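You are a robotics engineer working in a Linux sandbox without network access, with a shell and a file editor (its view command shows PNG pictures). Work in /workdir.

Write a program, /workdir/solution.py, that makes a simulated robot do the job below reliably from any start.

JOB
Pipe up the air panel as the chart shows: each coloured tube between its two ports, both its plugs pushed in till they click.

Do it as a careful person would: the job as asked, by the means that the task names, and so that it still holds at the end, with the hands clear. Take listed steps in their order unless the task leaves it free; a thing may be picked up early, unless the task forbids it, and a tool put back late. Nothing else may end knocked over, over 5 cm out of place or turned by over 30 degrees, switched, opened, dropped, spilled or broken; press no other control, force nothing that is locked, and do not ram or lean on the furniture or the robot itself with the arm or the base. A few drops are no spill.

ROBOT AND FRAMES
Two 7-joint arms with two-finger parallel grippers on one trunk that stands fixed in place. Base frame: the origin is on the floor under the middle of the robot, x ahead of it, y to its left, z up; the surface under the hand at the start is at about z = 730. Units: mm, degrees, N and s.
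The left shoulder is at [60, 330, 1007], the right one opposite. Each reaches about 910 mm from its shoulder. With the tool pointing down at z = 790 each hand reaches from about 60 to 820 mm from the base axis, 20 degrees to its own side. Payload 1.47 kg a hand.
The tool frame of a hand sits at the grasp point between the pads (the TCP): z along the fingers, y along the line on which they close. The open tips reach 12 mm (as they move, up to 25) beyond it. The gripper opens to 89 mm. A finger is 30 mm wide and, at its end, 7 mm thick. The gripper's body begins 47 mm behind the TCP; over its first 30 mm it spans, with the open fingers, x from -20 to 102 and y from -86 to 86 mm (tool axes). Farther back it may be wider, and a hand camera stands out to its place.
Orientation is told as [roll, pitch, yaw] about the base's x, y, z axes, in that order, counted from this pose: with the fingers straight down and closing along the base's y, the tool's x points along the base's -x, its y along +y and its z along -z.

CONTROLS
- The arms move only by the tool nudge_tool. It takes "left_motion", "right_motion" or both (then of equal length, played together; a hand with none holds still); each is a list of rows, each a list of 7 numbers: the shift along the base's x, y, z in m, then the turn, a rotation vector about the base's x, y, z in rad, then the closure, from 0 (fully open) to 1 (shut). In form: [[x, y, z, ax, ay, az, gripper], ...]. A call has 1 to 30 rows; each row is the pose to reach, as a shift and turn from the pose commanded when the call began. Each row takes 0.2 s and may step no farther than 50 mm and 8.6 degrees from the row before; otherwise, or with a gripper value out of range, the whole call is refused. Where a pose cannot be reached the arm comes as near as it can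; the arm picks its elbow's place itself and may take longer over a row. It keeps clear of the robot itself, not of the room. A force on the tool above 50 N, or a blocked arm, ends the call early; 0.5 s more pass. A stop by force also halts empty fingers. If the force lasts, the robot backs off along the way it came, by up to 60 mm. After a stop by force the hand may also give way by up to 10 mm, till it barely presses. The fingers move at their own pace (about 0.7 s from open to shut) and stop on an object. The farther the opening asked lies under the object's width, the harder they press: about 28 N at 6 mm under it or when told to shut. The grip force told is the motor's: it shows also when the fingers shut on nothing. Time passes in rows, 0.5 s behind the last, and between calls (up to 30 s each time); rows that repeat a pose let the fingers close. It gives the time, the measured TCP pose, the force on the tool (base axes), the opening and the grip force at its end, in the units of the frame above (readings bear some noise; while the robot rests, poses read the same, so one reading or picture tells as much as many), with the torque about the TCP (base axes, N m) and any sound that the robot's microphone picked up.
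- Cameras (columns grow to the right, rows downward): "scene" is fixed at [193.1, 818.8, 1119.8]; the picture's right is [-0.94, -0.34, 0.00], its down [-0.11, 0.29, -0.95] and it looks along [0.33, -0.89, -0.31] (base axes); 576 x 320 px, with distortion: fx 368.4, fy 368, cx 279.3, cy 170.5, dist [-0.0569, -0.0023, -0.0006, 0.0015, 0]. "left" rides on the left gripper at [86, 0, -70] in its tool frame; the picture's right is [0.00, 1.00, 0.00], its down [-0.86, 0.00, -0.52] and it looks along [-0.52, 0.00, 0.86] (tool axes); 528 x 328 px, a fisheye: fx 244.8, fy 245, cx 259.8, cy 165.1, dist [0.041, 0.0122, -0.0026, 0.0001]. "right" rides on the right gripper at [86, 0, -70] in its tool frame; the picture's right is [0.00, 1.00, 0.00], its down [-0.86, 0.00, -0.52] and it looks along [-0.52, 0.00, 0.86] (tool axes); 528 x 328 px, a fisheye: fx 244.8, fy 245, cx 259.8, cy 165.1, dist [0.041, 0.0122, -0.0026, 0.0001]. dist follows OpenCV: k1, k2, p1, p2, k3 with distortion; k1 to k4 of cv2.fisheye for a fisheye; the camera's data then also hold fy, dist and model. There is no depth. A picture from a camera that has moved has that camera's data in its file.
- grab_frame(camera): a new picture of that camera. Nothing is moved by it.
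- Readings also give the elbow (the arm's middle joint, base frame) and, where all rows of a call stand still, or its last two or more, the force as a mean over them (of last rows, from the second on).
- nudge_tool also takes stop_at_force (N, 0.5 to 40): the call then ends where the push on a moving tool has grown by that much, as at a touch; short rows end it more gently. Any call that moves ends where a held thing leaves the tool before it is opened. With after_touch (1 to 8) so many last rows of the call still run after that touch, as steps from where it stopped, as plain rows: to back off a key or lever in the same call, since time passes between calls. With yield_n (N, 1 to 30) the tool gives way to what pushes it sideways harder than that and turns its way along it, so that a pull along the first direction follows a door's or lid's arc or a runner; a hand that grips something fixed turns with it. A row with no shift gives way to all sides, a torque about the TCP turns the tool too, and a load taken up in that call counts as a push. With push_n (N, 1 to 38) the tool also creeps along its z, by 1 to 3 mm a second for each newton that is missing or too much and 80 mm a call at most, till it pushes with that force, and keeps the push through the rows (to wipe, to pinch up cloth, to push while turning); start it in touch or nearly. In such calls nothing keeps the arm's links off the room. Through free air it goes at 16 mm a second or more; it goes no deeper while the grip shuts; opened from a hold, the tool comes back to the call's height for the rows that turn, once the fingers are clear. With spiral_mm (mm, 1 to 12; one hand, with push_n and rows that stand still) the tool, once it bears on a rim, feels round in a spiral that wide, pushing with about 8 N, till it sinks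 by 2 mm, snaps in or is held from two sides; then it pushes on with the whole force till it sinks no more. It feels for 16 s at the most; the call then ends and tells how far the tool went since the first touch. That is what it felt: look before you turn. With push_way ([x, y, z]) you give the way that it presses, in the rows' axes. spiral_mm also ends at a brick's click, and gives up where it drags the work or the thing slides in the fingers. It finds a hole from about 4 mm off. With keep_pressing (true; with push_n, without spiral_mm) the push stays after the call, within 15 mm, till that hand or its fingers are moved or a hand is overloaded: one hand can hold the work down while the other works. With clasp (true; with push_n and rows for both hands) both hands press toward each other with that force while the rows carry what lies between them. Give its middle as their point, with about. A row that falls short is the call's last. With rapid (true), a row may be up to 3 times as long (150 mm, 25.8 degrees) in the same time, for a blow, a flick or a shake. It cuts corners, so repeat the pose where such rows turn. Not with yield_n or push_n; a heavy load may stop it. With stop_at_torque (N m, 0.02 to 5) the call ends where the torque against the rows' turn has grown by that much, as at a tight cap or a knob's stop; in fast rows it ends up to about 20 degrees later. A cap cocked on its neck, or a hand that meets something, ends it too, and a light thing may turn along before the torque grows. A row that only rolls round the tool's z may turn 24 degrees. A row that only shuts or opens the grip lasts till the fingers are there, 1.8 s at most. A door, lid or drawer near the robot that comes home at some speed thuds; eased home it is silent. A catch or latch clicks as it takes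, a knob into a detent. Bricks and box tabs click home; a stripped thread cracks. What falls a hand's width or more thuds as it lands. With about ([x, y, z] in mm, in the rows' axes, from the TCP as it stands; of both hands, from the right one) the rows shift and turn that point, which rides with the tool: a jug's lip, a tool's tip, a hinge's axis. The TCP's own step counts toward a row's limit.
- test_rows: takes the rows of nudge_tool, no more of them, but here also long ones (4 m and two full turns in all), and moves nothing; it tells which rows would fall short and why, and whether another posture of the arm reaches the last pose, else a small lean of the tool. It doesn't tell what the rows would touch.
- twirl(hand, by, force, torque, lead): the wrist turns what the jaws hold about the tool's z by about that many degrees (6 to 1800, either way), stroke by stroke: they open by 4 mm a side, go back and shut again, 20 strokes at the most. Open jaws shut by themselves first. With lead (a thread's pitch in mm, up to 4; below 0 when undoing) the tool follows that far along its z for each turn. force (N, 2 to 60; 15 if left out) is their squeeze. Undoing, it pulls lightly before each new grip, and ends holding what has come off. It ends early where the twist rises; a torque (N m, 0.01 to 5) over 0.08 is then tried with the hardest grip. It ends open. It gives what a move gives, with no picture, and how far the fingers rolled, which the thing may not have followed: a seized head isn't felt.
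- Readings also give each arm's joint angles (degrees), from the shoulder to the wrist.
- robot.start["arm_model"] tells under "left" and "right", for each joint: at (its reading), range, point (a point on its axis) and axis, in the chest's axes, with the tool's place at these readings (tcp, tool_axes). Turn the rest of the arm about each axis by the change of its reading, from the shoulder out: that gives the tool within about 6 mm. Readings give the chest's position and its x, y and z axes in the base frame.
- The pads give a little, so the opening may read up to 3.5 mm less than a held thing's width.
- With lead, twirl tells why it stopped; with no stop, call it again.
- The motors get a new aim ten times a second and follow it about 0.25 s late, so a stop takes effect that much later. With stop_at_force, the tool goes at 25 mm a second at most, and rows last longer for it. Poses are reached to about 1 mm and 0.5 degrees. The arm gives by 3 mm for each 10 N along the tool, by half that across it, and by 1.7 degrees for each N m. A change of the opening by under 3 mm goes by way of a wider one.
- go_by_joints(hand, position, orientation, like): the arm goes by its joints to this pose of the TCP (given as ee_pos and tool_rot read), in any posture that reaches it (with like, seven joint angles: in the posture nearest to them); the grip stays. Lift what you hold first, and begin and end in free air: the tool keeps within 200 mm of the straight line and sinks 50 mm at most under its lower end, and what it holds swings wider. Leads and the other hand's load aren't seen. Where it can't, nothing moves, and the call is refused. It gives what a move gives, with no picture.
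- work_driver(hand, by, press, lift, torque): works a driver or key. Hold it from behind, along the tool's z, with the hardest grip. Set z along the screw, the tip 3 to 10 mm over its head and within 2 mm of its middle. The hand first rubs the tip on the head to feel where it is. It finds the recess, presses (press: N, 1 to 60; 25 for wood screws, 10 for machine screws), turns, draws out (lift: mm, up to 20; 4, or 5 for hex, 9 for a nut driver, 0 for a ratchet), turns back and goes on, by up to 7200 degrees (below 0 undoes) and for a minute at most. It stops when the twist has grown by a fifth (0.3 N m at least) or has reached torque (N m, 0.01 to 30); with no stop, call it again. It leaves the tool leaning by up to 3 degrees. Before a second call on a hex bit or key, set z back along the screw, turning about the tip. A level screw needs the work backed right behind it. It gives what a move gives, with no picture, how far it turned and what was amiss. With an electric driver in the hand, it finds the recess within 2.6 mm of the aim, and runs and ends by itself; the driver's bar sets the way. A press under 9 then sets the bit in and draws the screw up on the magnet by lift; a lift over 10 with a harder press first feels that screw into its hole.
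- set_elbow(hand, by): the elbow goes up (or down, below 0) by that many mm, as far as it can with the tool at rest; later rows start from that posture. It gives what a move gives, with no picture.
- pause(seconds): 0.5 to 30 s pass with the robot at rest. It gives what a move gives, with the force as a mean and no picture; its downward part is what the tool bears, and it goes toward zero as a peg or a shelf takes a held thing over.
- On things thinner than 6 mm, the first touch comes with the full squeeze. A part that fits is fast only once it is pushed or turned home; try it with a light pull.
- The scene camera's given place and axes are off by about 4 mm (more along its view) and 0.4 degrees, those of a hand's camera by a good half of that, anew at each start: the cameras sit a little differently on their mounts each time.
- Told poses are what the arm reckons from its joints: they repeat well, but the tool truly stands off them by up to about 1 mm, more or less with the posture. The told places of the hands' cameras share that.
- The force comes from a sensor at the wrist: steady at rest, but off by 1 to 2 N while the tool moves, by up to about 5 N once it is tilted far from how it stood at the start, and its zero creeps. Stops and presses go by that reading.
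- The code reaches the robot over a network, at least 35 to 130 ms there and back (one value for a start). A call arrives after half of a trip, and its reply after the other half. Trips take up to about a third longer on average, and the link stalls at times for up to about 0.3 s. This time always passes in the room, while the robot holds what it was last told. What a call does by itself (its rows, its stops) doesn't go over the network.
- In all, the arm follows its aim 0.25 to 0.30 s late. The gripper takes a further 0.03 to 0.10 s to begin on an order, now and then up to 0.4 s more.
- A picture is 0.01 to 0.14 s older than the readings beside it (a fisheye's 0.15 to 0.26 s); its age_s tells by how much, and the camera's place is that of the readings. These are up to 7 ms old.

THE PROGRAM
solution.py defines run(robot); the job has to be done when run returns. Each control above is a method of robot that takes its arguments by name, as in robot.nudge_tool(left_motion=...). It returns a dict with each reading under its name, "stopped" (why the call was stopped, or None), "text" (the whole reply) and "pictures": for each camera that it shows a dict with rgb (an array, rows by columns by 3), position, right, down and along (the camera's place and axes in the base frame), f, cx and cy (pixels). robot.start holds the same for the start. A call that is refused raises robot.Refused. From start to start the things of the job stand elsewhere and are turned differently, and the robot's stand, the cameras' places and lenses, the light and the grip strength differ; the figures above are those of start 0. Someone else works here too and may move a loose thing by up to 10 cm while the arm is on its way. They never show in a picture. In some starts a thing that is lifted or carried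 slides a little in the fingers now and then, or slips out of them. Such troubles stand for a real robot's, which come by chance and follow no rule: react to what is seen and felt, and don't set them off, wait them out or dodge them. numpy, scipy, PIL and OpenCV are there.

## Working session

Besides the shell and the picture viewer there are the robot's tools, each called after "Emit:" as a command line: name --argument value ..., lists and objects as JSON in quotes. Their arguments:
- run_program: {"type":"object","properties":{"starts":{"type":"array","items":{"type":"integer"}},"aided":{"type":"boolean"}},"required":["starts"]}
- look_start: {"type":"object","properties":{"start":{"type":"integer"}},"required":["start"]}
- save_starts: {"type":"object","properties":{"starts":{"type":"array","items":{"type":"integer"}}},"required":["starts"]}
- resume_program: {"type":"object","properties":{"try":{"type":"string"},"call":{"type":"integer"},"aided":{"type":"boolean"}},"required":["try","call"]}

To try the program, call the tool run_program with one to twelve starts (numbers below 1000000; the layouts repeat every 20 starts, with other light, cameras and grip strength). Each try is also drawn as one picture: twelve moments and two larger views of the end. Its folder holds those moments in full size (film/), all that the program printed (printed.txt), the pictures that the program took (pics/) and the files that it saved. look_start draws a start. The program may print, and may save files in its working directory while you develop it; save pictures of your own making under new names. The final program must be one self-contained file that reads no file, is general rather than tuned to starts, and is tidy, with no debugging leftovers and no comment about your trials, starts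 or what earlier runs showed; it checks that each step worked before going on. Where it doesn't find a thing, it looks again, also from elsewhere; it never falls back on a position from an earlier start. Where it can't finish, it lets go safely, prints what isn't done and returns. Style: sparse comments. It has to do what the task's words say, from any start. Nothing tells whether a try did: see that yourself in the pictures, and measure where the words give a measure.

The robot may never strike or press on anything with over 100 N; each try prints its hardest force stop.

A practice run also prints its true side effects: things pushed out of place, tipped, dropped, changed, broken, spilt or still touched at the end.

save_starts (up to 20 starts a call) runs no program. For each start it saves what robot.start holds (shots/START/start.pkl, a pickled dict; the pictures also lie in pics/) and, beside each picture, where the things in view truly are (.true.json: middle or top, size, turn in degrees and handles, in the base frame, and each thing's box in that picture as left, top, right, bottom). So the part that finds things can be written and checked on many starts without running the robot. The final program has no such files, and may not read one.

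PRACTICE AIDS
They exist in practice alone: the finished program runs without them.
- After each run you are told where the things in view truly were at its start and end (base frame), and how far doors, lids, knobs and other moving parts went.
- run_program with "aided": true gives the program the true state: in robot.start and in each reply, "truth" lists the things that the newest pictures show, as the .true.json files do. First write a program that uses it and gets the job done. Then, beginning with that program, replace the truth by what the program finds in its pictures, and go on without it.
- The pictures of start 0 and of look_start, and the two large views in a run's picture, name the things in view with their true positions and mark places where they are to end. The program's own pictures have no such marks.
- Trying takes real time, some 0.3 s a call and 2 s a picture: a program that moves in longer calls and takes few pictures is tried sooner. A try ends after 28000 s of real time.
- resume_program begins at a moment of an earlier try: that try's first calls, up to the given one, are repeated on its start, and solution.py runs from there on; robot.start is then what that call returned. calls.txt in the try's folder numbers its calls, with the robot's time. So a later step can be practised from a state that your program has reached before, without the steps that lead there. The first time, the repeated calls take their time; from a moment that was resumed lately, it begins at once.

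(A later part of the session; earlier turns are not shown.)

Emit:
run_program --starts '[1,2,3,4,5,6,7,8,9,10,11,12]' --aided true

```text
start 1: the program ran to its end; ended at 6 s after 13 calls; force stops 0; side effects: none; picture: runs/005_start1/film.png
truly, at the start (base frame, mm): blue air tube middle [463.0, 37.0, 733.0]; blue plug middle [588.0, 86.0, 736.0], turned -88.0 degrees; blue plug middle [591.0, -4.0, 736.0], turned -88.0 degrees; red air tube middle [453.0, -273.0, 733.0]; red plug middle [542.0, -171.0, 736.0], turned -61.0 degrees; red plug middle [586.0, -250.0, 736.0], turned -61.0 degrees; yellow air tube middle [428.0, 501.0, 733.0]; yellow plug middle [561.0, 524.0, 736.0], turned -100.0 degrees; yellow plug middle [546.0, 435.0, 736.0], turned -100.0 degrees; green air tube middle [377.0, 310.0, 733.0]; green plug middle [506.0, 349.0, 736.0], turned -93.0 degrees; green plug middle [502.0, 259.0, 736.0], turned -93.0 degrees; black air tube middle [366.0, 59.0, 734.0]; black plug middle [469.0, 145.0, 736.0], turned -69.0 degrees; black plug middle [501.0, 62.0, 736.0], turned -70.0 degrees
truly, at the end (base frame, mm): blue air tube middle [463.0, 37.0, 733.0]; blue plug middle [588.0, 86.0, 736.0], turned -88.0 degrees; blue plug middle [591.0, -4.0, 736.0], turned -88.0 degrees; red air tube middle [453.0, -273.0, 733.0]; red plug middle [542.0, -171.0, 736.0], turned -61.0 degrees; red plug middle [586.0, -250.0, 736.0], turned -61.0 degrees; yellow air tube middle [428.0, 501.0, 733.0]; yellow plug middle [561.0, 524.0, 736.0], turned -100.0 degrees; yellow plug middle [546.0, 435.0, 736.0], turned -100.0 degrees; green air tube middle [377.0, 310.0, 733.0]; green plug middle [506.0, 349.0, 736.0], turned -93.0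 degrees; green plug middle [502.0, 259.0, 736.0], turned -93.0 degrees; black air tube middle [366.0, 59.0, 734.0]; black plug middle [469.0, 145.0, 736.0], turned -69.0 degrees; black plug middle [501.0, 62.0, 736.0], turned -70.0 degrees
t': 90, 'foot_top_z': [729.0, 744.0]}], 'pictures': {}}
[450, 200, 757] [0, 0, -90] {'stopped': None, 'text': 'every row is in reach', 'every row is in reach': '', 'truth': [{'name': 'blue air tube', 'centre': [463.0, 37.0, 733.0], 'corners': [[569.0, -5.0, 736.0], [567.0, 85.0, 736.0], [387.0, 68.0, 732.0], [389.0, 7.0, 732.0]], 'top_z': 737.0}, {'name': 'blue plug', 'centre': [588.0, 86.0, 736.0], 'size': [13.0, 13.0, 48.0], 'yaw': -88.0, 'tilt': 90, 'foot_top_z': [730.0, 743.0]}, {'name': 'blue plug', 'centre': [591.0, -4.0, 736.0], 'size': [13.0, 13.0, 48.0], 'yaw': -88.0, 'tilt': 90, 'foot_top_z': [730.0, 743.0]}, {'name': 'red air tube', 'centre': [453.0, -273.0, 733.0], 'corners': [[567.0, -261.0, 736.0], [523.0, -182.0, 736.0], [372.0, -275.0, 732.0], [405.0, -337.0, 732.0]], 'top_z': 737.0}, {'name': 'red plug', 'centre': [542.0, -171.0, 736.0], 'size': [13.0, 13.0, 48.0], 'yaw': -61.0, 'tilt': 90, 'foot_top_z': [730.0, 743.0]}, {'name': 'red plug', 'centre': [586.0, -250.0, 736.0], 'size': [13.0, 13.0, 48.0], 'yaw': -61.0, 'tilt': 90, 'foot_top_z': [730.0, 743.0]}, {'name': 'yellow air tube', 'centre': [428.0, 501.0, 733.0], 'corners': [[539.0, 528.0, 736.0], [358.0, 541.0, 732.0], [348.0, 485.0, 732.0], [525.0, 439.0, 736.0]], 'top_z': 737.0}, {'name': 'yellow plug', 'centre': [561.0, 524.0, 736.0], 'size': [13.0, 13.0, 48.0], 'yaw': -100.0, 'tilt': 90, 'foot_top_z': [730.0, 743.0]}, {'name': 'yellow plug', 'centre': [546.0, 435.0, 736.0], 'size': [13.0, 13.0, 48.0], 'yaw': -100.0, 'tilt': 90, 'foot_top_z': [730.0, 743.0]},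 {'name': 'green air tube', 'centre': [377.0, 310.0, 733.0], 'corners': [[484.0, 350.0, 736.0], [312.0, 352.0, 732.0], [306.0, 279.0, 732.0], [480.0, 260.0, 736.0]], 'top_z': 737.0}, {'name': 'green plug', 'centre': [506.0, 349.0, 736.0], 'size': [13.0, 13.0, 48.0], 'yaw': -93.0, 'tilt': 90, 'foot_top_z': [730.0, 743.0]}, {'name': 'green plug', 'centre': [502.0, 259.0, 736.0], 'size': [13.0, 13.0, 48.0], 'yaw': -93.0, 'tilt': 90, 'foot_top_z': [730.0, 743.0]}, {'name': 'black air tube', 'centre': [366.0, 59.0, 734.0], 'corners': [[480.0, 54.0, 736.0], [448.0, 137.0, 736.0], [290.0, 72.0, 732.0], [313.0, 3.0, 733.0]], 'top_z': 737.0}, {'name': 'black plug', 'centre': [469.0, 145.0, 736.0], 'size': [13.0, 13.0, 48.0], 'yaw': -69.0, 'tilt': 90, 'foot_top_z': [730.0, 743.0]}, {'name': 'black plug', 'centre': [501.0, 62.0, 736.0], 'size': [13.0, 13.0, 48.0], 'yaw': -70.0, 'tilt': 90, 'foot_top_z': [729.0, 744.0]}], 'pictures': {}}

start 2: the program ran to its end; ended at 7 s after 13 calls; force stops 0; side effects: none; picture: runs/005_start2/film.png
truly, at the start (base frame, mm): blue air tube middle [393.0, -11.0, 736.0]; blue plug middle [527.0, -15.0, 736.0], turned -113.0 degrees; blue plug middle [492.0, -98.0, 736.0], turned -113.0 degrees; red air tube middle [269.0, -387.0, 731.0]; red plug middle [381.0, -312.0, 736.0], turned -76.0 degrees; red plug middle [403.0, -398.0, 736.0], turned -76.0 degrees; yellow air tube middle [362.0, 148.0, 733.0]; yellow plug middle [479.0, 202.0, 736.0], turned -83.0 degrees; yellow plug middle [498.0, 114.0, 736.0], turned -83.0 degrees; green air tube middle [307.0, 27.0, 733.0]; green plug middle [392.0, 145.0, 737.0], turned -54.0 degrees; green plug middle [446.0, 26.0, 736.0], turned -68.0 degrees; black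 air tube middle [323.0, -203.0, 733.0]; black plug middle [454.0, -169.0, 736.0], turned -95.0 degrees; black plug middle [446.0, -259.0, 736.0], turned -95.0 degrees
truly, at the end (base frame, mm): blue air tube middle [393.0, -11.0, 736.0]; blue plug middle [527.0, -15.0, 736.0], turned -113.0 degrees; blue plug middle [492.0, -98.0, 736.0], turned -113.0 degrees; red air tube middle [269.0, -387.0, 731.0]; red plug middle [381.0, -312.0, 736.0], turned -76.0 degrees; red plug middle [403.0, -398.0, 736.0], turned -76.0 degrees; yellow air tube middle [362.0, 148.0, 733.0]; yellow plug middle [479.0, 202.0, 736.0], turned -83.0 degrees; yellow plug middle [498.0, 114.0, 736.0], turned -83.0 degrees; green air tube middle [307.0, 27.0, 733.0]; green plug middle [392.0, 145.0, 737.0], turned -54.0 degrees; green plug middle [446.0, 26.0, 736.0], turned -68.0 degrees; black air tube middle [323.0, -203.0, 733.0]; black plug middle [454.0, -169.0, 736.0], turned -95.0 degrees; black plug middle [446.0, -259.0, 736.0], turned -95.0 degrees
 11, 12, 13 (row 11: joint 7 at its end (1 is at the shoulder); short by 6.0 mm and 6.0 degrees; another posture of the arm reaches the last pose)', 'truth': [{'name': 'blue air tube', 'centre': [393.0, -11.0, 736.0], 'corners': [[507.0, -6.0, 736.0], [354.0, 51.0, 733.0], [319.0, -27.0, 736.0], [472.0, -89.0, 736.0]], 'top_z': 745.0}, {'name': 'blue plug', 'centre': [527.0, -15.0, 736.0], 'size': [13.0, 13.0, 48.0], 'yaw': -113.0, 'tilt': 90, 'foot_top_z': [730.0, 743.0]}, {'name': 'blue plug', 'centre': [492.0, -98.0, 736.0], 'size': [13.0, 13.0, 48.0], 'yaw': -113.0, 'tilt': 90, 'foot_top_z': [730.0, 743.0]}, {'name': 'red air tube', 'centre': [269.0, -387.0, 731.0], 'corners': [[382.0, -404.0, 736.0], [360.0, -317.0, 736.0], [191.0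, -368.0, 723.0], [206.0, -436.0, 727.0]], 'top_z': 737.0}, {'name': 'red plug', 'centre': [381.0, -312.0, 736.0], 'size': [13.0, 13.0, 48.0], 'yaw': -76.0, 'tilt': 90, 'foot_top_z': [730.0, 743.0]}, {'name': 'red plug', 'centre': [403.0, -398.0, 736.0], 'size': [13.0, 13.0, 48.0], 'yaw': -76.0, 'tilt': 90, 'foot_top_z': [729.0, 744.0]}, {'name': 'yellow air tube', 'centre': [362.0, 148.0, 733.0], 'corners': [[476.0, 111.0, 736.0], [457.0, 200.0, 736.0], [283.0, 173.0, 732.0], [285.0, 119.0, 732.0]], 'top_z': 737.0}, {'name': 'yellow plug', 'centre': [479.0, 202.0, 736.0], 'size': [13.0, 13.0, 48.0], 'yaw': -83.0, 'tilt': 90, 'foot_top_z': [730.0, 743.0]}, {'name': 'yellow plug', 'centre': [498.0, 114.0, 736.0], 'size': [13.0, 13.0, 48.0], 'yaw': -83.0, 'tilt': 90, 'foot_top_z': [730.0, 743.0]}, {'name': 'green air tube', 'centre': [307.0, 27.0, 733.0], 'corners': [[425.0, 18.0, 736.0], [374.0, 132.0, 737.0], [231.0, 36.0, 731.0], [264.0, -36.0, 732.0]], 'top_z': 737.0}, {'name': 'green plug', 'centre': [392.0, 145.0, 737.0], 'size': [13.0, 13.0, 48.0], 'yaw': -54.0, 'tilt': 89, 'foot_top_z': [730.0, 744.0]}, {'name': 'green plug', 'centre': [446.0, 26.0, 736.0], 'size': [13.0, 13.0, 48.0], 'yaw': -68.0, 'tilt': 90, 'foot_top_z': [730.0, 743.0]}, {'name': 'black air tube', 'centre': [323.0, -203.0, 733.0], 'corners': [[432.0, -167.0, 736.0], [257.0, -162.0, 732.0], [252.0, -231.0, 732.0], [424.0, -257.0, 736.0]], 'top_z': 737.0}, {'name': 'black plug', 'centre': [454.0, -169.0, 736.0], 'size': [13.0, 13.0, 48.0], 'yaw': -95.0, 'tilt': 90, 'foot_top_z': [730.0, 743.0]}, {'name': 'black plug', 'centre': [446.0, -259.0, 736.0], 'size': [13.0, 13.0, 48.0], 'yaw': -95.0, 'tilt': 90, 'foot_top_z': [730.0, 743.0]}], 'pictures': {}}

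start 3: the program ran to its end; ended at 8 s after 13 calls; force stops 0; side effects: none; picture: runs/005_start3/film.png
truly, at the start (base frame, mm): blue air tube middle [330.0, -32.0, 734.0]; blue plug middle [456.0, 9.0, 736.0], turned -86.0 degrees; blue plug middle [460.0, -79.0, 736.0], turned -96.0 degrees; red air tube middle [286.0, -315.0, 732.0]; red plug middle [393.0, -233.0, 736.0], turned -72.0 degrees; red plug middle [421.0, -318.0, 736.0], turned -72.0 degrees; yellow air tube middle [363.0, 329.0, 733.0]; yellow plug middle [498.0, 337.0, 736.0], turned -106.0 degrees; yellow plug middle [474.0, 251.0, 736.0], turned -106.0 degrees; green air tube middle [270.0, 51.0, 733.0]; green plug middle [370.0, 157.0, 736.0], turned -52.0 degrees; green plug middle [391.0, 69.0, 736.0], turned -59.0 degrees; black air tube middle [397.0, -61.0, 733.0]; black plug middle [535.0, -72.0, 736.0], turned -112.0 degrees; black plug middle [491.0, -153.0, 736.0], turned -111.0 degrees
truly, at the end (base frame, mm): blue air tube middle [330.0, -32.0, 734.0]; blue plug middle [456.0, 9.0, 736.0], turned -86.0 degrees; blue plug middle [460.0, -79.0, 736.0], turned -96.0 degrees; red air tube middle [286.0, -315.0, 732.0]; red plug middle [393.0, -233.0, 736.0], turned -72.0 degrees; red plug middle [421.0, -318.0, 736.0], turned -72.0 degrees; yellow air tube middle [363.0, 329.0, 733.0]; yellow plug middle [498.0, 337.0, 736.0], turned -106.0 degrees; yellow plug middle [474.0, 251.0, 736.0], turned -106.0 degrees; green air tube middle [270.0, 51.0, 733.0]; green plug middle [370.0, 157.0, 736.0], turned -52.0 degrees; green plug middle [391.0, 69.0, 736.0], turned -59.0 degrees; black air tube middle [397.0, -61.0, 733.0]; black plug middle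 [535.0, -72.0, 736.0], turned -112.0 degrees; black plug middle [491.0, -153.0, 736.0], turned -111.0 degrees
rt': 'row 11, 12, 13 (row 11: joint 7 at its end (1 is at the shoulder); short by 8.0 mm and 7.0 degrees; another posture of the arm reaches the last pose)', 'truth': [{'name': 'blue air tube', 'centre': [330.0, -32.0, 734.0], 'corners': [[434.0, 7.0, 736.0], [258.0, 5.0, 732.0], [250.0, -52.0, 733.0], [438.0, -77.0, 736.0]], 'top_z': 737.0}, {'name': 'blue plug', 'centre': [456.0, 9.0, 736.0], 'size': [13.0, 13.0, 48.0], 'yaw': -86.0, 'tilt': 90, 'foot_top_z': [730.0, 743.0]}, {'name': 'blue plug', 'centre': [460.0, -79.0, 736.0], 'size': [13.0, 13.0, 48.0], 'yaw': -96.0, 'tilt': 90, 'foot_top_z': [729.0, 744.0]}, {'name': 'red air tube', 'centre': [286.0, -315.0, 732.0], 'corners': [[400.0, -325.0, 736.0], [372.0, -240.0, 736.0], [206.0, -302.0, 729.0], [223.0, -367.0, 730.0]], 'top_z': 737.0}, {'name': 'red plug', 'centre': [393.0, -233.0, 736.0], 'size': [13.0, 13.0, 48.0], 'yaw': -72.0, 'tilt': 90, 'foot_top_z': [730.0, 743.0]}, {'name': 'red plug', 'centre': [421.0, -318.0, 736.0], 'size': [13.0, 13.0, 48.0], 'yaw': -72.0, 'tilt': 90, 'foot_top_z': [729.0, 744.0]}, {'name': 'yellow air tube', 'centre': [363.0, 329.0, 733.0], 'corners': [[477.0, 343.0, 736.0], [298.0, 377.0, 732.0], [283.0, 322.0, 732.0], [453.0, 257.0, 736.0]], 'top_z': 737.0}, {'name': 'yellow plug', 'centre': [498.0, 337.0, 736.0], 'size': [13.0, 13.0, 48.0], 'yaw': -106.0, 'tilt': 90, 'foot_top_z': [730.0, 743.0]}, {'name': 'yellow plug', 'centre': [474.0, 251.0, 736.0], 'size': [13.0, 13.0, 48.0], 'yaw': -106.0, 'tilt': 90, 'foot_top_z': [730.0, 743.0]}, {'name': 'green air tube', 'centre': [270.0, 51.0, 733.0], 'corners': [[372.0, 58.0, 736.0], [352.0, 143.0, 736.0], [191.0, 36.0, 725.0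], [222.0, -12.0, 733.0]], 'top_z': 737.0}, {'name': 'green plug', 'centre': [370.0, 157.0, 736.0], 'size': [13.0, 13.0, 48.0], 'yaw': -52.0, 'tilt': 90, 'foot_top_z': [729.0, 744.0]}, {'name': 'green plug', 'centre': [391.0, 69.0, 736.0], 'size': [13.0, 13.0, 48.0], 'yaw': -59.0, 'tilt': 90, 'foot_top_z': [728.0, 744.0]}, {'name': 'black air tube', 'centre': [397.0, -61.0, 733.0], 'corners': [[515.0, -64.0, 736.0], [352.0, 2.0, 732.0], [321.0, -65.0, 732.0], [471.0, -145.0, 736.0]], 'top_z': 737.0}, {'name': 'black plug', 'centre': [535.0, -72.0, 736.0], 'size': [13.0, 13.0, 48.0], 'yaw': -112.0, 'tilt': 90, 'foot_top_z': [730.0, 743.0]}, {'name': 'black plug', 'centre': [491.0, -153.0, 736.0], 'size': [13.0, 13.0, 48.0], 'yaw': -111.0, 'tilt': 90, 'foot_top_z': [730.0, 743.0]}], 'pictures': {}}

start 4: the program ran to its end; ended at 7 s after 13 calls; force stops 0; side effects: none; picture: runs/005_start4/film.png
truly, at the start (base frame, mm): blue air tube middle [334.0, 28.0, 734.0]; blue plug middle [467.0, 47.0, 736.0], turned -102.0 degrees; blue plug middle [450.0, -42.0, 736.0], turned -102.0 degrees; red air tube middle [370.0, -247.0, 733.0]; red plug middle [503.0, -226.0, 736.0], turned -101.0 degrees; red plug middle [486.0, -315.0, 736.0], turned -101.0 degrees; yellow air tube middle [376.0, 401.0, 733.0]; yellow plug middle [510.0, 381.0, 736.0], turned -118.0 degrees; yellow plug middle [467.0, 302.0, 736.0], turned -118.0 degrees; green air tube middle [371.0, 225.0, 733.0]; green plug middle [505.0, 210.0, 736.0], turned -116.0 degrees; green plug middle [466.0, 129.0, 736.0], turned -116.0 degrees; black air tube middle [410.0, -38.0, 733.0]; black plug middle [542.0, -13.0, 736.0], turned -99.0 degrees; black plug middle [529.0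, -102.0, 736.0], turned -99.0 degrees
truly, at the end (base frame, mm): blue air tube middle [334.0, 28.0, 734.0]; blue plug middle [467.0, 47.0, 736.0], turned -102.0 degrees; blue plug middle [450.0, -42.0, 736.0], turned -102.0 degrees; red air tube middle [370.0, -247.0, 733.0]; red plug middle [503.0, -226.0, 736.0], turned -101.0 degrees; red plug middle [486.0, -315.0, 736.0], turned -101.0 degrees; yellow air tube middle [376.0, 401.0, 733.0]; yellow plug middle [510.0, 381.0, 736.0], turned -118.0 degrees; yellow plug middle [467.0, 302.0, 736.0], turned -118.0 degrees; green air tube middle [371.0, 225.0, 733.0]; green plug middle [505.0, 210.0, 736.0], turned -116.0 degrees; green plug middle [466.0, 129.0, 736.0], turned -116.0 degrees; black air tube middle [410.0, -38.0, 733.0]; black plug middle [542.0, -13.0, 736.0], turned -99.0 degrees; black plug middle [529.0, -102.0, 736.0], turned -99.0 degrees
w 11, 12, 13 (row 11: joint 7 at its end (1 is at the shoulder); short by 8.0 mm and 7.0 degrees; another posture of the arm reaches the last pose)', 'truth': [{'name': 'blue air tube', 'centre': [334.0, 28.0, 734.0], 'corners': [[446.0, 51.0, 736.0], [267.0, 75.0, 732.0], [255.0, 16.0, 733.0], [428.0, -37.0, 736.0]], 'top_z': 737.0}, {'name': 'blue plug', 'centre': [467.0, 47.0, 736.0], 'size': [13.0, 13.0, 48.0], 'yaw': -102.0, 'tilt': 90, 'foot_top_z': [730.0, 743.0]}, {'name': 'blue plug', 'centre': [450.0, -42.0, 736.0], 'size': [13.0, 13.0, 48.0], 'yaw': -102.0, 'tilt': 90, 'foot_top_z': [729.0, 744.0]}, {'name': 'red air tube', 'centre': [370.0, -247.0, 733.0], 'corners': [[481.0, -222.0, 736.0], [302.0, -200.0, 732.0], [292.0, -265.0, 732.0], [465.0, -311.0, 736.0]], 'top_z': 737.0}, {'name': 'red plug', 'centre': [503.0, -226.0, 736.0], 'size': [13.0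, 13.0, 48.0], 'yaw': -101.0, 'tilt': 90, 'foot_top_z': [730.0, 743.0]}, {'name': 'red plug', 'centre': [486.0, -315.0, 736.0], 'size': [13.0, 13.0, 48.0], 'yaw': -101.0, 'tilt': 90, 'foot_top_z': [730.0, 743.0]}, {'name': 'yellow air tube', 'centre': [376.0, 401.0, 733.0], 'corners': [[490.0, 391.0, 736.0], [323.0, 462.0, 732.0], [294.0, 416.0, 732.0], [448.0, 312.0, 736.0]], 'top_z': 737.0}, {'name': 'yellow plug', 'centre': [510.0, 381.0, 736.0], 'size': [13.0, 13.0, 48.0], 'yaw': -118.0, 'tilt': 90, 'foot_top_z': [730.0, 743.0]}, {'name': 'yellow plug', 'centre': [467.0, 302.0, 736.0], 'size': [13.0, 13.0, 48.0], 'yaw': -118.0, 'tilt': 90, 'foot_top_z': [730.0, 743.0]}, {'name': 'green air tube', 'centre': [371.0, 225.0, 733.0], 'corners': [[485.0, 220.0, 736.0], [324.0, 288.0, 732.0], [294.0, 225.0, 732.0], [446.0, 139.0, 736.0]], 'top_z': 737.0}, {'name': 'green plug', 'centre': [505.0, 210.0, 736.0], 'size': [13.0, 13.0, 48.0], 'yaw': -116.0, 'tilt': 90, 'foot_top_z': [730.0, 743.0]}, {'name': 'green plug', 'centre': [466.0, 129.0, 736.0], 'size': [13.0, 13.0, 48.0], 'yaw': -116.0, 'tilt': 90, 'foot_top_z': [730.0, 743.0]}, {'name': 'black air tube', 'centre': [410.0, -38.0, 733.0], 'corners': [[521.0, -9.0, 736.0], [350.0, 10.0, 732.0], [337.0, -62.0, 732.0], [507.0, -99.0, 736.0]], 'top_z': 737.0}, {'name': 'black plug', 'centre': [542.0, -13.0, 736.0], 'size': [13.0, 13.0, 48.0], 'yaw': -99.0, 'tilt': 90, 'foot_top_z': [730.0, 743.0]}, {'name': 'black plug', 'centre': [529.0, -102.0, 736.0], 'size': [13.0, 13.0, 48.0], 'yaw': -99.0, 'tilt': 90, 'foot_top_z': [730.0, 743.0]}], 'pictures': {}}

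start 5: the program ran to its end; ended at 7 s after 13 calls; force stops 0; side effects: none; picture: runs/005_start5/film.png
truly, at the start (base frame, mm): blue air tube middle [316.0, 137.0, 733.0]; blue plug middle [444.0, 181.0, 736.0], turned -90.0 degrees; blue plug middle [443.0, 91.0, 736.0], turned -90.0 degrees; red air tube middle [269.0, -217.0, 733.0]; red plug middle [373.0, -131.0, 736.0], turned -69.0 degrees; red plug middle [404.0, -215.0, 736.0], turned -69.0 degrees; yellow air tube middle [338.0, 483.0, 733.0]; yellow plug middle [471.0, 507.0, 736.0], turned -99.0 degrees; yellow plug middle [457.0, 418.0, 736.0], turned -99.0 degrees; green air tube middle [270.0, 283.0, 733.0]; green plug middle [401.0, 313.0, 736.0], turned -97.0 degrees; green plug middle [391.0, 224.0, 736.0], turned -97.0 degrees; black air tube middle [260.0, 25.0, 733.0]; black plug middle [351.0, 126.0, 737.0], turned -61.0 degrees; black plug middle [394.0, 47.0, 736.0], turned -61.0 degrees; tube chart middle [785.0, 65.0, 863.0], turned -96.0 degrees
truly, at the end (base frame, mm): blue air tube middle [316.0, 137.0, 733.0]; blue plug middle [444.0, 181.0, 736.0], turned -90.0 degrees; blue plug middle [443.0, 91.0, 736.0], turned -90.0 degrees; red air tube middle [269.0, -217.0, 733.0]; red plug middle [373.0, -131.0, 736.0], turned -69.0 degrees; red plug middle [404.0, -215.0, 736.0], turned -69.0 degrees; yellow air tube middle [338.0, 483.0, 733.0]; yellow plug middle [471.0, 507.0, 736.0], turned -99.0 degrees; yellow plug middle [457.0, 418.0, 736.0], turned -99.0 degrees; green air tube middle [270.0, 283.0, 733.0]; green plug middle [401.0, 313.0, 736.0], turned -97.0 degrees; green plug middle [391.0, 224.0, 736.0], turned -97.0 degrees; black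 air tube middle [260.0, 25.0, 733.0]; black plug middle [351.0, 126.0, 737.0], turned -61.0 degrees; black plug middle [394.0, 47.0, 736.0], turned -61.0 degrees; tube chart middle [785.0, 65.0, 863.0], turned -96.0 degrees
 in reach': '', 'truth': [{'name': 'blue air tube', 'centre': [316.0, 137.0, 733.0], 'corners': [[421.0, 91.0, 736.0], [422.0, 181.0, 736.0], [242.0, 171.0, 732.0], [241.0, 110.0, 732.0]], 'top_z': 737.0}, {'name': 'blue plug', 'centre': [444.0, 181.0, 736.0], 'size': [13.0, 13.0, 48.0], 'yaw': -90.0, 'tilt': 90, 'foot_top_z': [730.0, 743.0]}, {'name': 'blue plug', 'centre': [443.0, 91.0, 736.0], 'size': [13.0, 13.0, 48.0], 'yaw': -90.0, 'tilt': 90, 'foot_top_z': [730.0, 743.0]}, {'name': 'red air tube', 'centre': [269.0, -217.0, 733.0], 'corners': [[384.0, -223.0, 736.0], [352.0, -138.0, 736.0], [189.0, -207.0, 732.0], [212.0, -273.0, 732.0]], 'top_z': 737.0}, {'name': 'red plug', 'centre': [373.0, -131.0, 736.0], 'size': [13.0, 13.0, 48.0], 'yaw': -69.0, 'tilt': 90, 'foot_top_z': [730.0, 743.0]}, {'name': 'red plug', 'centre': [404.0, -215.0, 736.0], 'size': [13.0, 13.0, 48.0], 'yaw': -69.0, 'tilt': 90, 'foot_top_z': [730.0, 743.0]}, {'name': 'yellow air tube', 'centre': [338.0, 483.0, 733.0], 'corners': [[449.0, 511.0, 736.0], [268.0, 523.0, 732.0], [259.0, 467.0, 732.0], [435.0, 422.0, 736.0]], 'top_z': 737.0}, {'name': 'yellow plug', 'centre': [471.0, 507.0, 736.0], 'size': [13.0, 13.0, 48.0], 'yaw': -99.0, 'tilt': 90, 'foot_top_z': [730.0, 743.0]}, {'name': 'yellow plug', 'centre': [457.0, 418.0, 736.0], 'size': [13.0, 13.0, 48.0], 'yaw': -99.0, 'tilt': 90, 'foot_top_z': [730.0, 743.0]}, {'name': 'green air tube', 'centre': [270.0, 283.0, 733.0], 'corners': [[379.0, 316.0, 736.0], [208.0, 330.0, 732.0], [197.0, 257.0, 732.0], [369.0, 226.0, 736.0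]], 'top_z': 737.0}, {'name': 'green plug', 'centre': [401.0, 313.0, 736.0], 'size': [13.0, 13.0, 48.0], 'yaw': -97.0, 'tilt': 90, 'foot_top_z': [730.0, 743.0]}, {'name': 'green plug', 'centre': [391.0, 224.0, 736.0], 'size': [13.0, 13.0, 48.0], 'yaw': -97.0, 'tilt': 90, 'foot_top_z': [730.0, 743.0]}, {'name': 'black air tube', 'centre': [260.0, 25.0, 733.0], 'corners': [[374.0, 36.0, 736.0], [331.0, 115.0, 737.0], [182.0, 23.0, 731.0], [216.0, -37.0, 732.0]], 'top_z': 737.0}, {'name': 'black plug', 'centre': [351.0, 126.0, 737.0], 'size': [13.0, 13.0, 48.0], 'yaw': -61.0, 'tilt': 89, 'foot_top_z': [730.0, 744.0]}, {'name': 'black plug', 'centre': [394.0, 47.0, 736.0], 'size': [13.0, 13.0, 48.0], 'yaw': -61.0, 'tilt': 90, 'foot_top_z': [730.0, 743.0]}, {'name': 'tube chart', 'centre': [785.0, 65.0, 863.0], 'size': [420.0, 193.0, 265.0], 'yaw': -96.0, 'tilt': 0, 'foot_top_z': [730.0, 995.0]}], 'pictures': {}}

start 6: the program ran to its end; ended at 6 s after 13 calls; force stops 0; side effects: none; picture: runs/005_start6/film.png
truly, at the start (base frame, mm): blue air tube middle [397.0, 16.0, 733.0]; blue plug middle [532.0, 21.0, 736.0], turned -104.0 degrees; blue plug middle [505.0, -65.0, 736.0], turned -107.0 degrees; red air tube middle [342.0, -253.0, 732.0]; red plug middle [477.0, -253.0, 736.0], turned -109.0 degrees; red plug middle [448.0, -338.0, 736.0], turned -109.0 degrees; yellow air tube middle [340.0, 317.0, 732.0]; yellow plug middle [462.0, 376.0, 736.0], turned -83.0 degrees; yellow plug middle [472.0, 288.0, 736.0], turned -83.0 degrees; green air tube middle [384.0, 99.0, 735.0]; green plug middle [489.0, 195.0, 736.0], turned -61.0 degrees; green plug middle [507.0, 114.0, 736.0], turned -58.0 degrees; black air tube middle [444.0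, -151.0, 733.0]; black plug middle [574.0, -113.0, 736.0], turned -93.0 degrees; black plug middle [569.0, -203.0, 736.0], turned -93.0 degrees
truly, at the end (base frame, mm): blue air tube middle [397.0, 16.0, 733.0]; blue plug middle [532.0, 21.0, 736.0], turned -104.0 degrees; blue plug middle [505.0, -65.0, 736.0], turned -107.0 degrees; red air tube middle [342.0, -253.0, 732.0]; red plug middle [477.0, -253.0, 736.0], turned -109.0 degrees; red plug middle [448.0, -338.0, 736.0], turned -109.0 degrees; yellow air tube middle [340.0, 317.0, 732.0]; yellow plug middle [462.0, 376.0, 736.0], turned -83.0 degrees; yellow plug middle [472.0, 288.0, 736.0], turned -83.0 degrees; green air tube middle [384.0, 99.0, 735.0]; green plug middle [489.0, 195.0, 736.0], turned -61.0 degrees; green plug middle [507.0, 114.0, 736.0], turned -58.0 degrees; black air tube middle [444.0, -151.0, 733.0]; black plug middle [574.0, -113.0, 736.0], turned -93.0 degrees; black plug middle [569.0, -203.0, 736.0], turned -93.0 degrees
11, 12, 13 (row 11: joint 7 at its end (1 is at the shoulder); short by 8.0 mm and 7.0 degrees; another posture of the arm reaches the last pose)', 'truth': [{'name': 'blue air tube', 'centre': [397.0, 16.0, 733.0], 'corners': [[511.0, 27.0, 736.0], [336.0, 70.0, 732.0], [317.0, 12.0, 732.0], [484.0, -58.0, 736.0]], 'top_z': 737.0}, {'name': 'blue plug', 'centre': [532.0, 21.0, 736.0], 'size': [13.0, 13.0, 48.0], 'yaw': -104.0, 'tilt': 90, 'foot_top_z': [730.0, 743.0]}, {'name': 'blue plug', 'centre': [505.0, -65.0, 736.0], 'size': [13.0, 13.0, 48.0], 'yaw': -107.0, 'tilt': 90, 'foot_top_z': [730.0, 743.0]}, {'name': 'red air tube', 'centre': [342.0, -253.0, 732.0], 'corners': [[456.0, -246.0, 736.0], [283.0, -197.0, 731.0], [263.0, -260.0, 730.0], [427.0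, -330.0, 736.0]], 'top_z': 737.0}, {'name': 'red plug', 'centre': [477.0, -253.0, 736.0], 'size': [13.0, 13.0, 48.0], 'yaw': -109.0, 'tilt': 90, 'foot_top_z': [729.0, 744.0]}, {'name': 'red plug', 'centre': [448.0, -338.0, 736.0], 'size': [13.0, 13.0, 48.0], 'yaw': -109.0, 'tilt': 90, 'foot_top_z': [730.0, 743.0]}, {'name': 'yellow air tube', 'centre': [340.0, 317.0, 732.0], 'corners': [[450.0, 285.0, 736.0], [440.0, 374.0, 736.0], [262.0, 337.0, 730.0], [268.0, 280.0, 730.0]], 'top_z': 737.0}, {'name': 'yellow plug', 'centre': [462.0, 376.0, 736.0], 'size': [13.0, 13.0, 48.0], 'yaw': -83.0, 'tilt': 90, 'foot_top_z': [730.0, 743.0]}, {'name': 'yellow plug', 'centre': [472.0, 288.0, 736.0], 'size': [13.0, 13.0, 48.0], 'yaw': -83.0, 'tilt': 90, 'foot_top_z': [730.0, 743.0]}, {'name': 'green air tube', 'centre': [384.0, 99.0, 735.0], 'corners': [[489.0, 102.0, 736.0], [470.0, 184.0, 736.0], [311.0, 109.0, 732.0], [337.0, 37.0, 737.0]], 'top_z': 737.0}, {'name': 'green plug', 'centre': [489.0, 195.0, 736.0], 'size': [13.0, 13.0, 48.0], 'yaw': -61.0, 'tilt': 90, 'foot_top_z': [729.0, 744.0]}, {'name': 'green plug', 'centre': [507.0, 114.0, 736.0], 'size': [13.0, 13.0, 48.0], 'yaw': -58.0, 'tilt': 90, 'foot_top_z': [729.0, 744.0]}, {'name': 'black air tube', 'centre': [444.0, -151.0, 733.0], 'corners': [[552.0, -111.0, 736.0], [380.0, -108.0, 732.0], [374.0, -181.0, 732.0], [547.0, -201.0, 736.0]], 'top_z': 737.0}, {'name': 'black plug', 'centre': [574.0, -113.0, 736.0], 'size': [13.0, 13.0, 48.0], 'yaw': -93.0, 'tilt': 90, 'foot_top_z': [730.0, 743.0]}, {'name': 'black plug', 'centre': [569.0, -203.0, 736.0], 'size': [13.0, 13.0, 48.0], 'yaw': -93.0, 'tilt': 90, 'foot_top_z': [730.0, 743.0]}], 'pictures': {}}

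start 7: the program ran to its end; ended at 7 s after 13 calls; force stops 0; side effects: none; picture: runs/005_start7/film.png
truly, at the start (base frame, mm): blue air tube middle [311.0, 104.0, 734.0]; blue plug middle [439.0, 105.0, 736.0], turned -114.0 degrees; blue plug middle [421.0, 13.0, 736.0], turned -114.0 degrees; red air tube middle [338.0, -167.0, 734.0]; red plug middle [468.0, -202.0, 736.0], turned -125.0 degrees; red plug middle [418.0, -276.0, 736.0], turned -125.0 degrees; yellow air tube middle [259.0, 299.0, 734.0]; yellow plug middle [354.0, 406.0, 736.0], turned -56.0 degrees; yellow plug middle [385.0, 320.0, 736.0], turned -60.0 degrees; green air tube middle [291.0, 205.0, 735.0]; green plug middle [419.0, 249.0, 736.0], turned -91.0 degrees; green plug middle [418.0, 165.0, 736.0], turned -86.0 degrees; black air tube middle [276.0, -59.0, 733.0]; black plug middle [410.0, -42.0, 736.0], turned -102.0 degrees; black plug middle [390.0, -130.0, 736.0], turned -97.0 degrees
truly, at the end (base frame, mm): blue air tube middle [311.0, 104.0, 734.0]; blue plug middle [439.0, 105.0, 736.0], turned -114.0 degrees; blue plug middle [421.0, 13.0, 736.0], turned -114.0 degrees; red air tube middle [338.0, -167.0, 734.0]; red plug middle [468.0, -202.0, 736.0], turned -125.0 degrees; red plug middle [418.0, -276.0, 736.0], turned -125.0 degrees; yellow air tube middle [259.0, 299.0, 734.0]; yellow plug middle [354.0, 406.0, 736.0], turned -56.0 degrees; yellow plug middle [385.0, 320.0, 736.0], turned -60.0 degrees; green air tube middle [291.0, 205.0, 735.0]; green plug middle [419.0, 249.0, 736.0], turned -91.0 degrees; green plug middle [418.0, 165.0, 736.0], turned -86.0 degrees; black air tube middle [276.0, -59.0, 733.0]; black plug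 middle [410.0, -42.0, 736.0], turned -102.0 degrees; black plug middle [390.0, -130.0, 736.0], turned -97.0 degrees; tube chart middle [792.0, 81.0, 863.0], turned -100.0 degrees
se)', 'truth': [{'name': 'blue air tube', 'centre': [311.0, 104.0, 734.0], 'corners': [[418.0, 113.0, 736.0], [255.0, 163.0, 736.0], [231.0, 106.0, 734.0], [401.0, 22.0, 736.0]], 'top_z': 737.0}, {'name': 'blue plug', 'centre': [439.0, 105.0, 736.0], 'size': [13.0, 13.0, 48.0], 'yaw': -114.0, 'tilt': 90, 'foot_top_z': [730.0, 743.0]}, {'name': 'blue plug', 'centre': [421.0, 13.0, 736.0], 'size': [13.0, 13.0, 48.0], 'yaw': -114.0, 'tilt': 90, 'foot_top_z': [729.0, 743.0]}, {'name': 'red air tube', 'centre': [338.0, -167.0, 734.0], 'corners': [[450.0, -189.0, 736.0], [300.0, -96.0, 735.0], [260.0, -153.0, 734.0], [400.0, -264.0, 736.0]], 'top_z': 737.0}, {'name': 'red plug', 'centre': [468.0, -202.0, 736.0], 'size': [13.0, 13.0, 48.0], 'yaw': -125.0, 'tilt': 90, 'foot_top_z': [730.0, 743.0]}, {'name': 'red plug', 'centre': [418.0, -276.0, 736.0], 'size': [13.0, 13.0, 48.0], 'yaw': -125.0, 'tilt': 90, 'foot_top_z': [729.0, 744.0]}, {'name': 'yellow air tube', 'centre': [259.0, 299.0, 734.0], 'corners': [[366.0, 309.0, 736.0], [336.0, 394.0, 736.0], [179.0, 284.0, 731.0], [205.0, 237.0, 732.0]], 'top_z': 737.0}, {'name': 'yellow plug', 'centre': [354.0, 406.0, 736.0], 'size': [13.0, 13.0, 48.0], 'yaw': -56.0, 'tilt': 90, 'foot_top_z': [730.0, 743.0]}, {'name': 'yellow plug', 'centre': [385.0, 320.0, 736.0], 'size': [13.0, 13.0, 48.0], 'yaw': -60.0, 'tilt': 90, 'foot_top_z': [729.0, 744.0]}, {'name': 'green air tube', 'centre': [291.0, 205.0, 735.0], 'corners': [[396.0, 163.0, 736.0], [397.0, 250.0, 736.0], [225.0, 243.0, 736.0], [222.0, 170.0, 732.0]], 'top_z': 737.0}, {'name': 'green plug', 'centre':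 [419.0, 249.0, 736.0], 'size': [13.0, 13.0, 48.0], 'yaw': -91.0, 'tilt': 90, 'foot_top_z': [730.0, 743.0]}, {'name': 'green plug', 'centre': [418.0, 165.0, 736.0], 'size': [13.0, 13.0, 48.0], 'yaw': -86.0, 'tilt': 90, 'foot_top_z': [729.0, 744.0]}, {'name': 'black air tube', 'centre': [276.0, -59.0, 733.0], 'corners': [[388.0, -37.0, 736.0], [220.0, -4.0, 732.0], [202.0, -75.0, 732.0], [368.0, -127.0, 736.0]], 'top_z': 737.0}, {'name': 'black plug', 'centre': [410.0, -42.0, 736.0], 'size': [13.0, 13.0, 48.0], 'yaw': -102.0, 'tilt': 90, 'foot_top_z': [730.0, 743.0]}, {'name': 'black plug', 'centre': [390.0, -130.0, 736.0], 'size': [13.0, 13.0, 48.0], 'yaw': -97.0, 'tilt': 90, 'foot_top_z': [730.0, 743.0]}, {'name': 'tube chart', 'centre': [792.0, 81.0, 863.0], 'size': [420.0, 193.0, 265.0], 'yaw': -100.0, 'tilt': 0, 'foot_top_z': [730.0, 995.0]}], 'pictures': {}}

start 8: the program ran to its end; ended at 7 s after 13 calls; force stops 0; side effects: none; picture: runs/005_start8/film.png
truly, at the start (base frame, mm): blue air tube middle [443.0, 143.0, 734.0]; blue plug middle [552.0, 221.0, 736.0], turned -72.0 degrees; blue plug middle [579.0, 134.0, 736.0], turned -73.0 degrees; red air tube middle [460.0, -88.0, 733.0]; red plug middle [591.0, -119.0, 736.0], turned -123.0 degrees; red plug middle [543.0, -195.0, 736.0], turned -123.0 degrees; yellow air tube middle [439.0, 442.0, 733.0]; yellow plug middle [521.0, 550.0, 736.0], turned -57.0 degrees; yellow plug middle [570.0, 475.0, 736.0], turned -57.0 degrees; green air tube middle [408.0, 298.0, 733.0]; green plug middle [523.0, 368.0, 736.0], turned -79.0 degrees; green plug middle [541.0, 279.0, 736.0], turned -79.0 degrees; black air tube middle [407.0, 61.0, 734.0]; black plug middle [541.0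, 80.0, 737.0], turned -102.0 degrees; black plug middle [523.0, -9.0, 736.0], turned -103.0 degrees
truly, at the end (base frame, mm): blue air tube middle [443.0, 143.0, 734.0]; blue plug middle [552.0, 221.0, 736.0], turned -72.0 degrees; blue plug middle [579.0, 134.0, 736.0], turned -73.0 degrees; red air tube middle [460.0, -88.0, 733.0]; red plug middle [591.0, -119.0, 736.0], turned -123.0 degrees; red plug middle [543.0, -195.0, 736.0], turned -123.0 degrees; yellow air tube middle [439.0, 442.0, 733.0]; yellow plug middle [521.0, 550.0, 736.0], turned -57.0 degrees; yellow plug middle [570.0, 475.0, 736.0], turned -57.0 degrees; green air tube middle [408.0, 298.0, 733.0]; green plug middle [523.0, 368.0, 736.0], turned -79.0 degrees; green plug middle [541.0, 279.0, 736.0], turned -79.0 degrees; black air tube middle [407.0, 61.0, 734.0]; black plug middle [541.0, 80.0, 737.0], turned -102.0 degrees; black plug middle [523.0, -9.0, 736.0], turned -103.0 degrees
, 'foot_top_z': [730.0, 743.0]}], 'pictures': {}}
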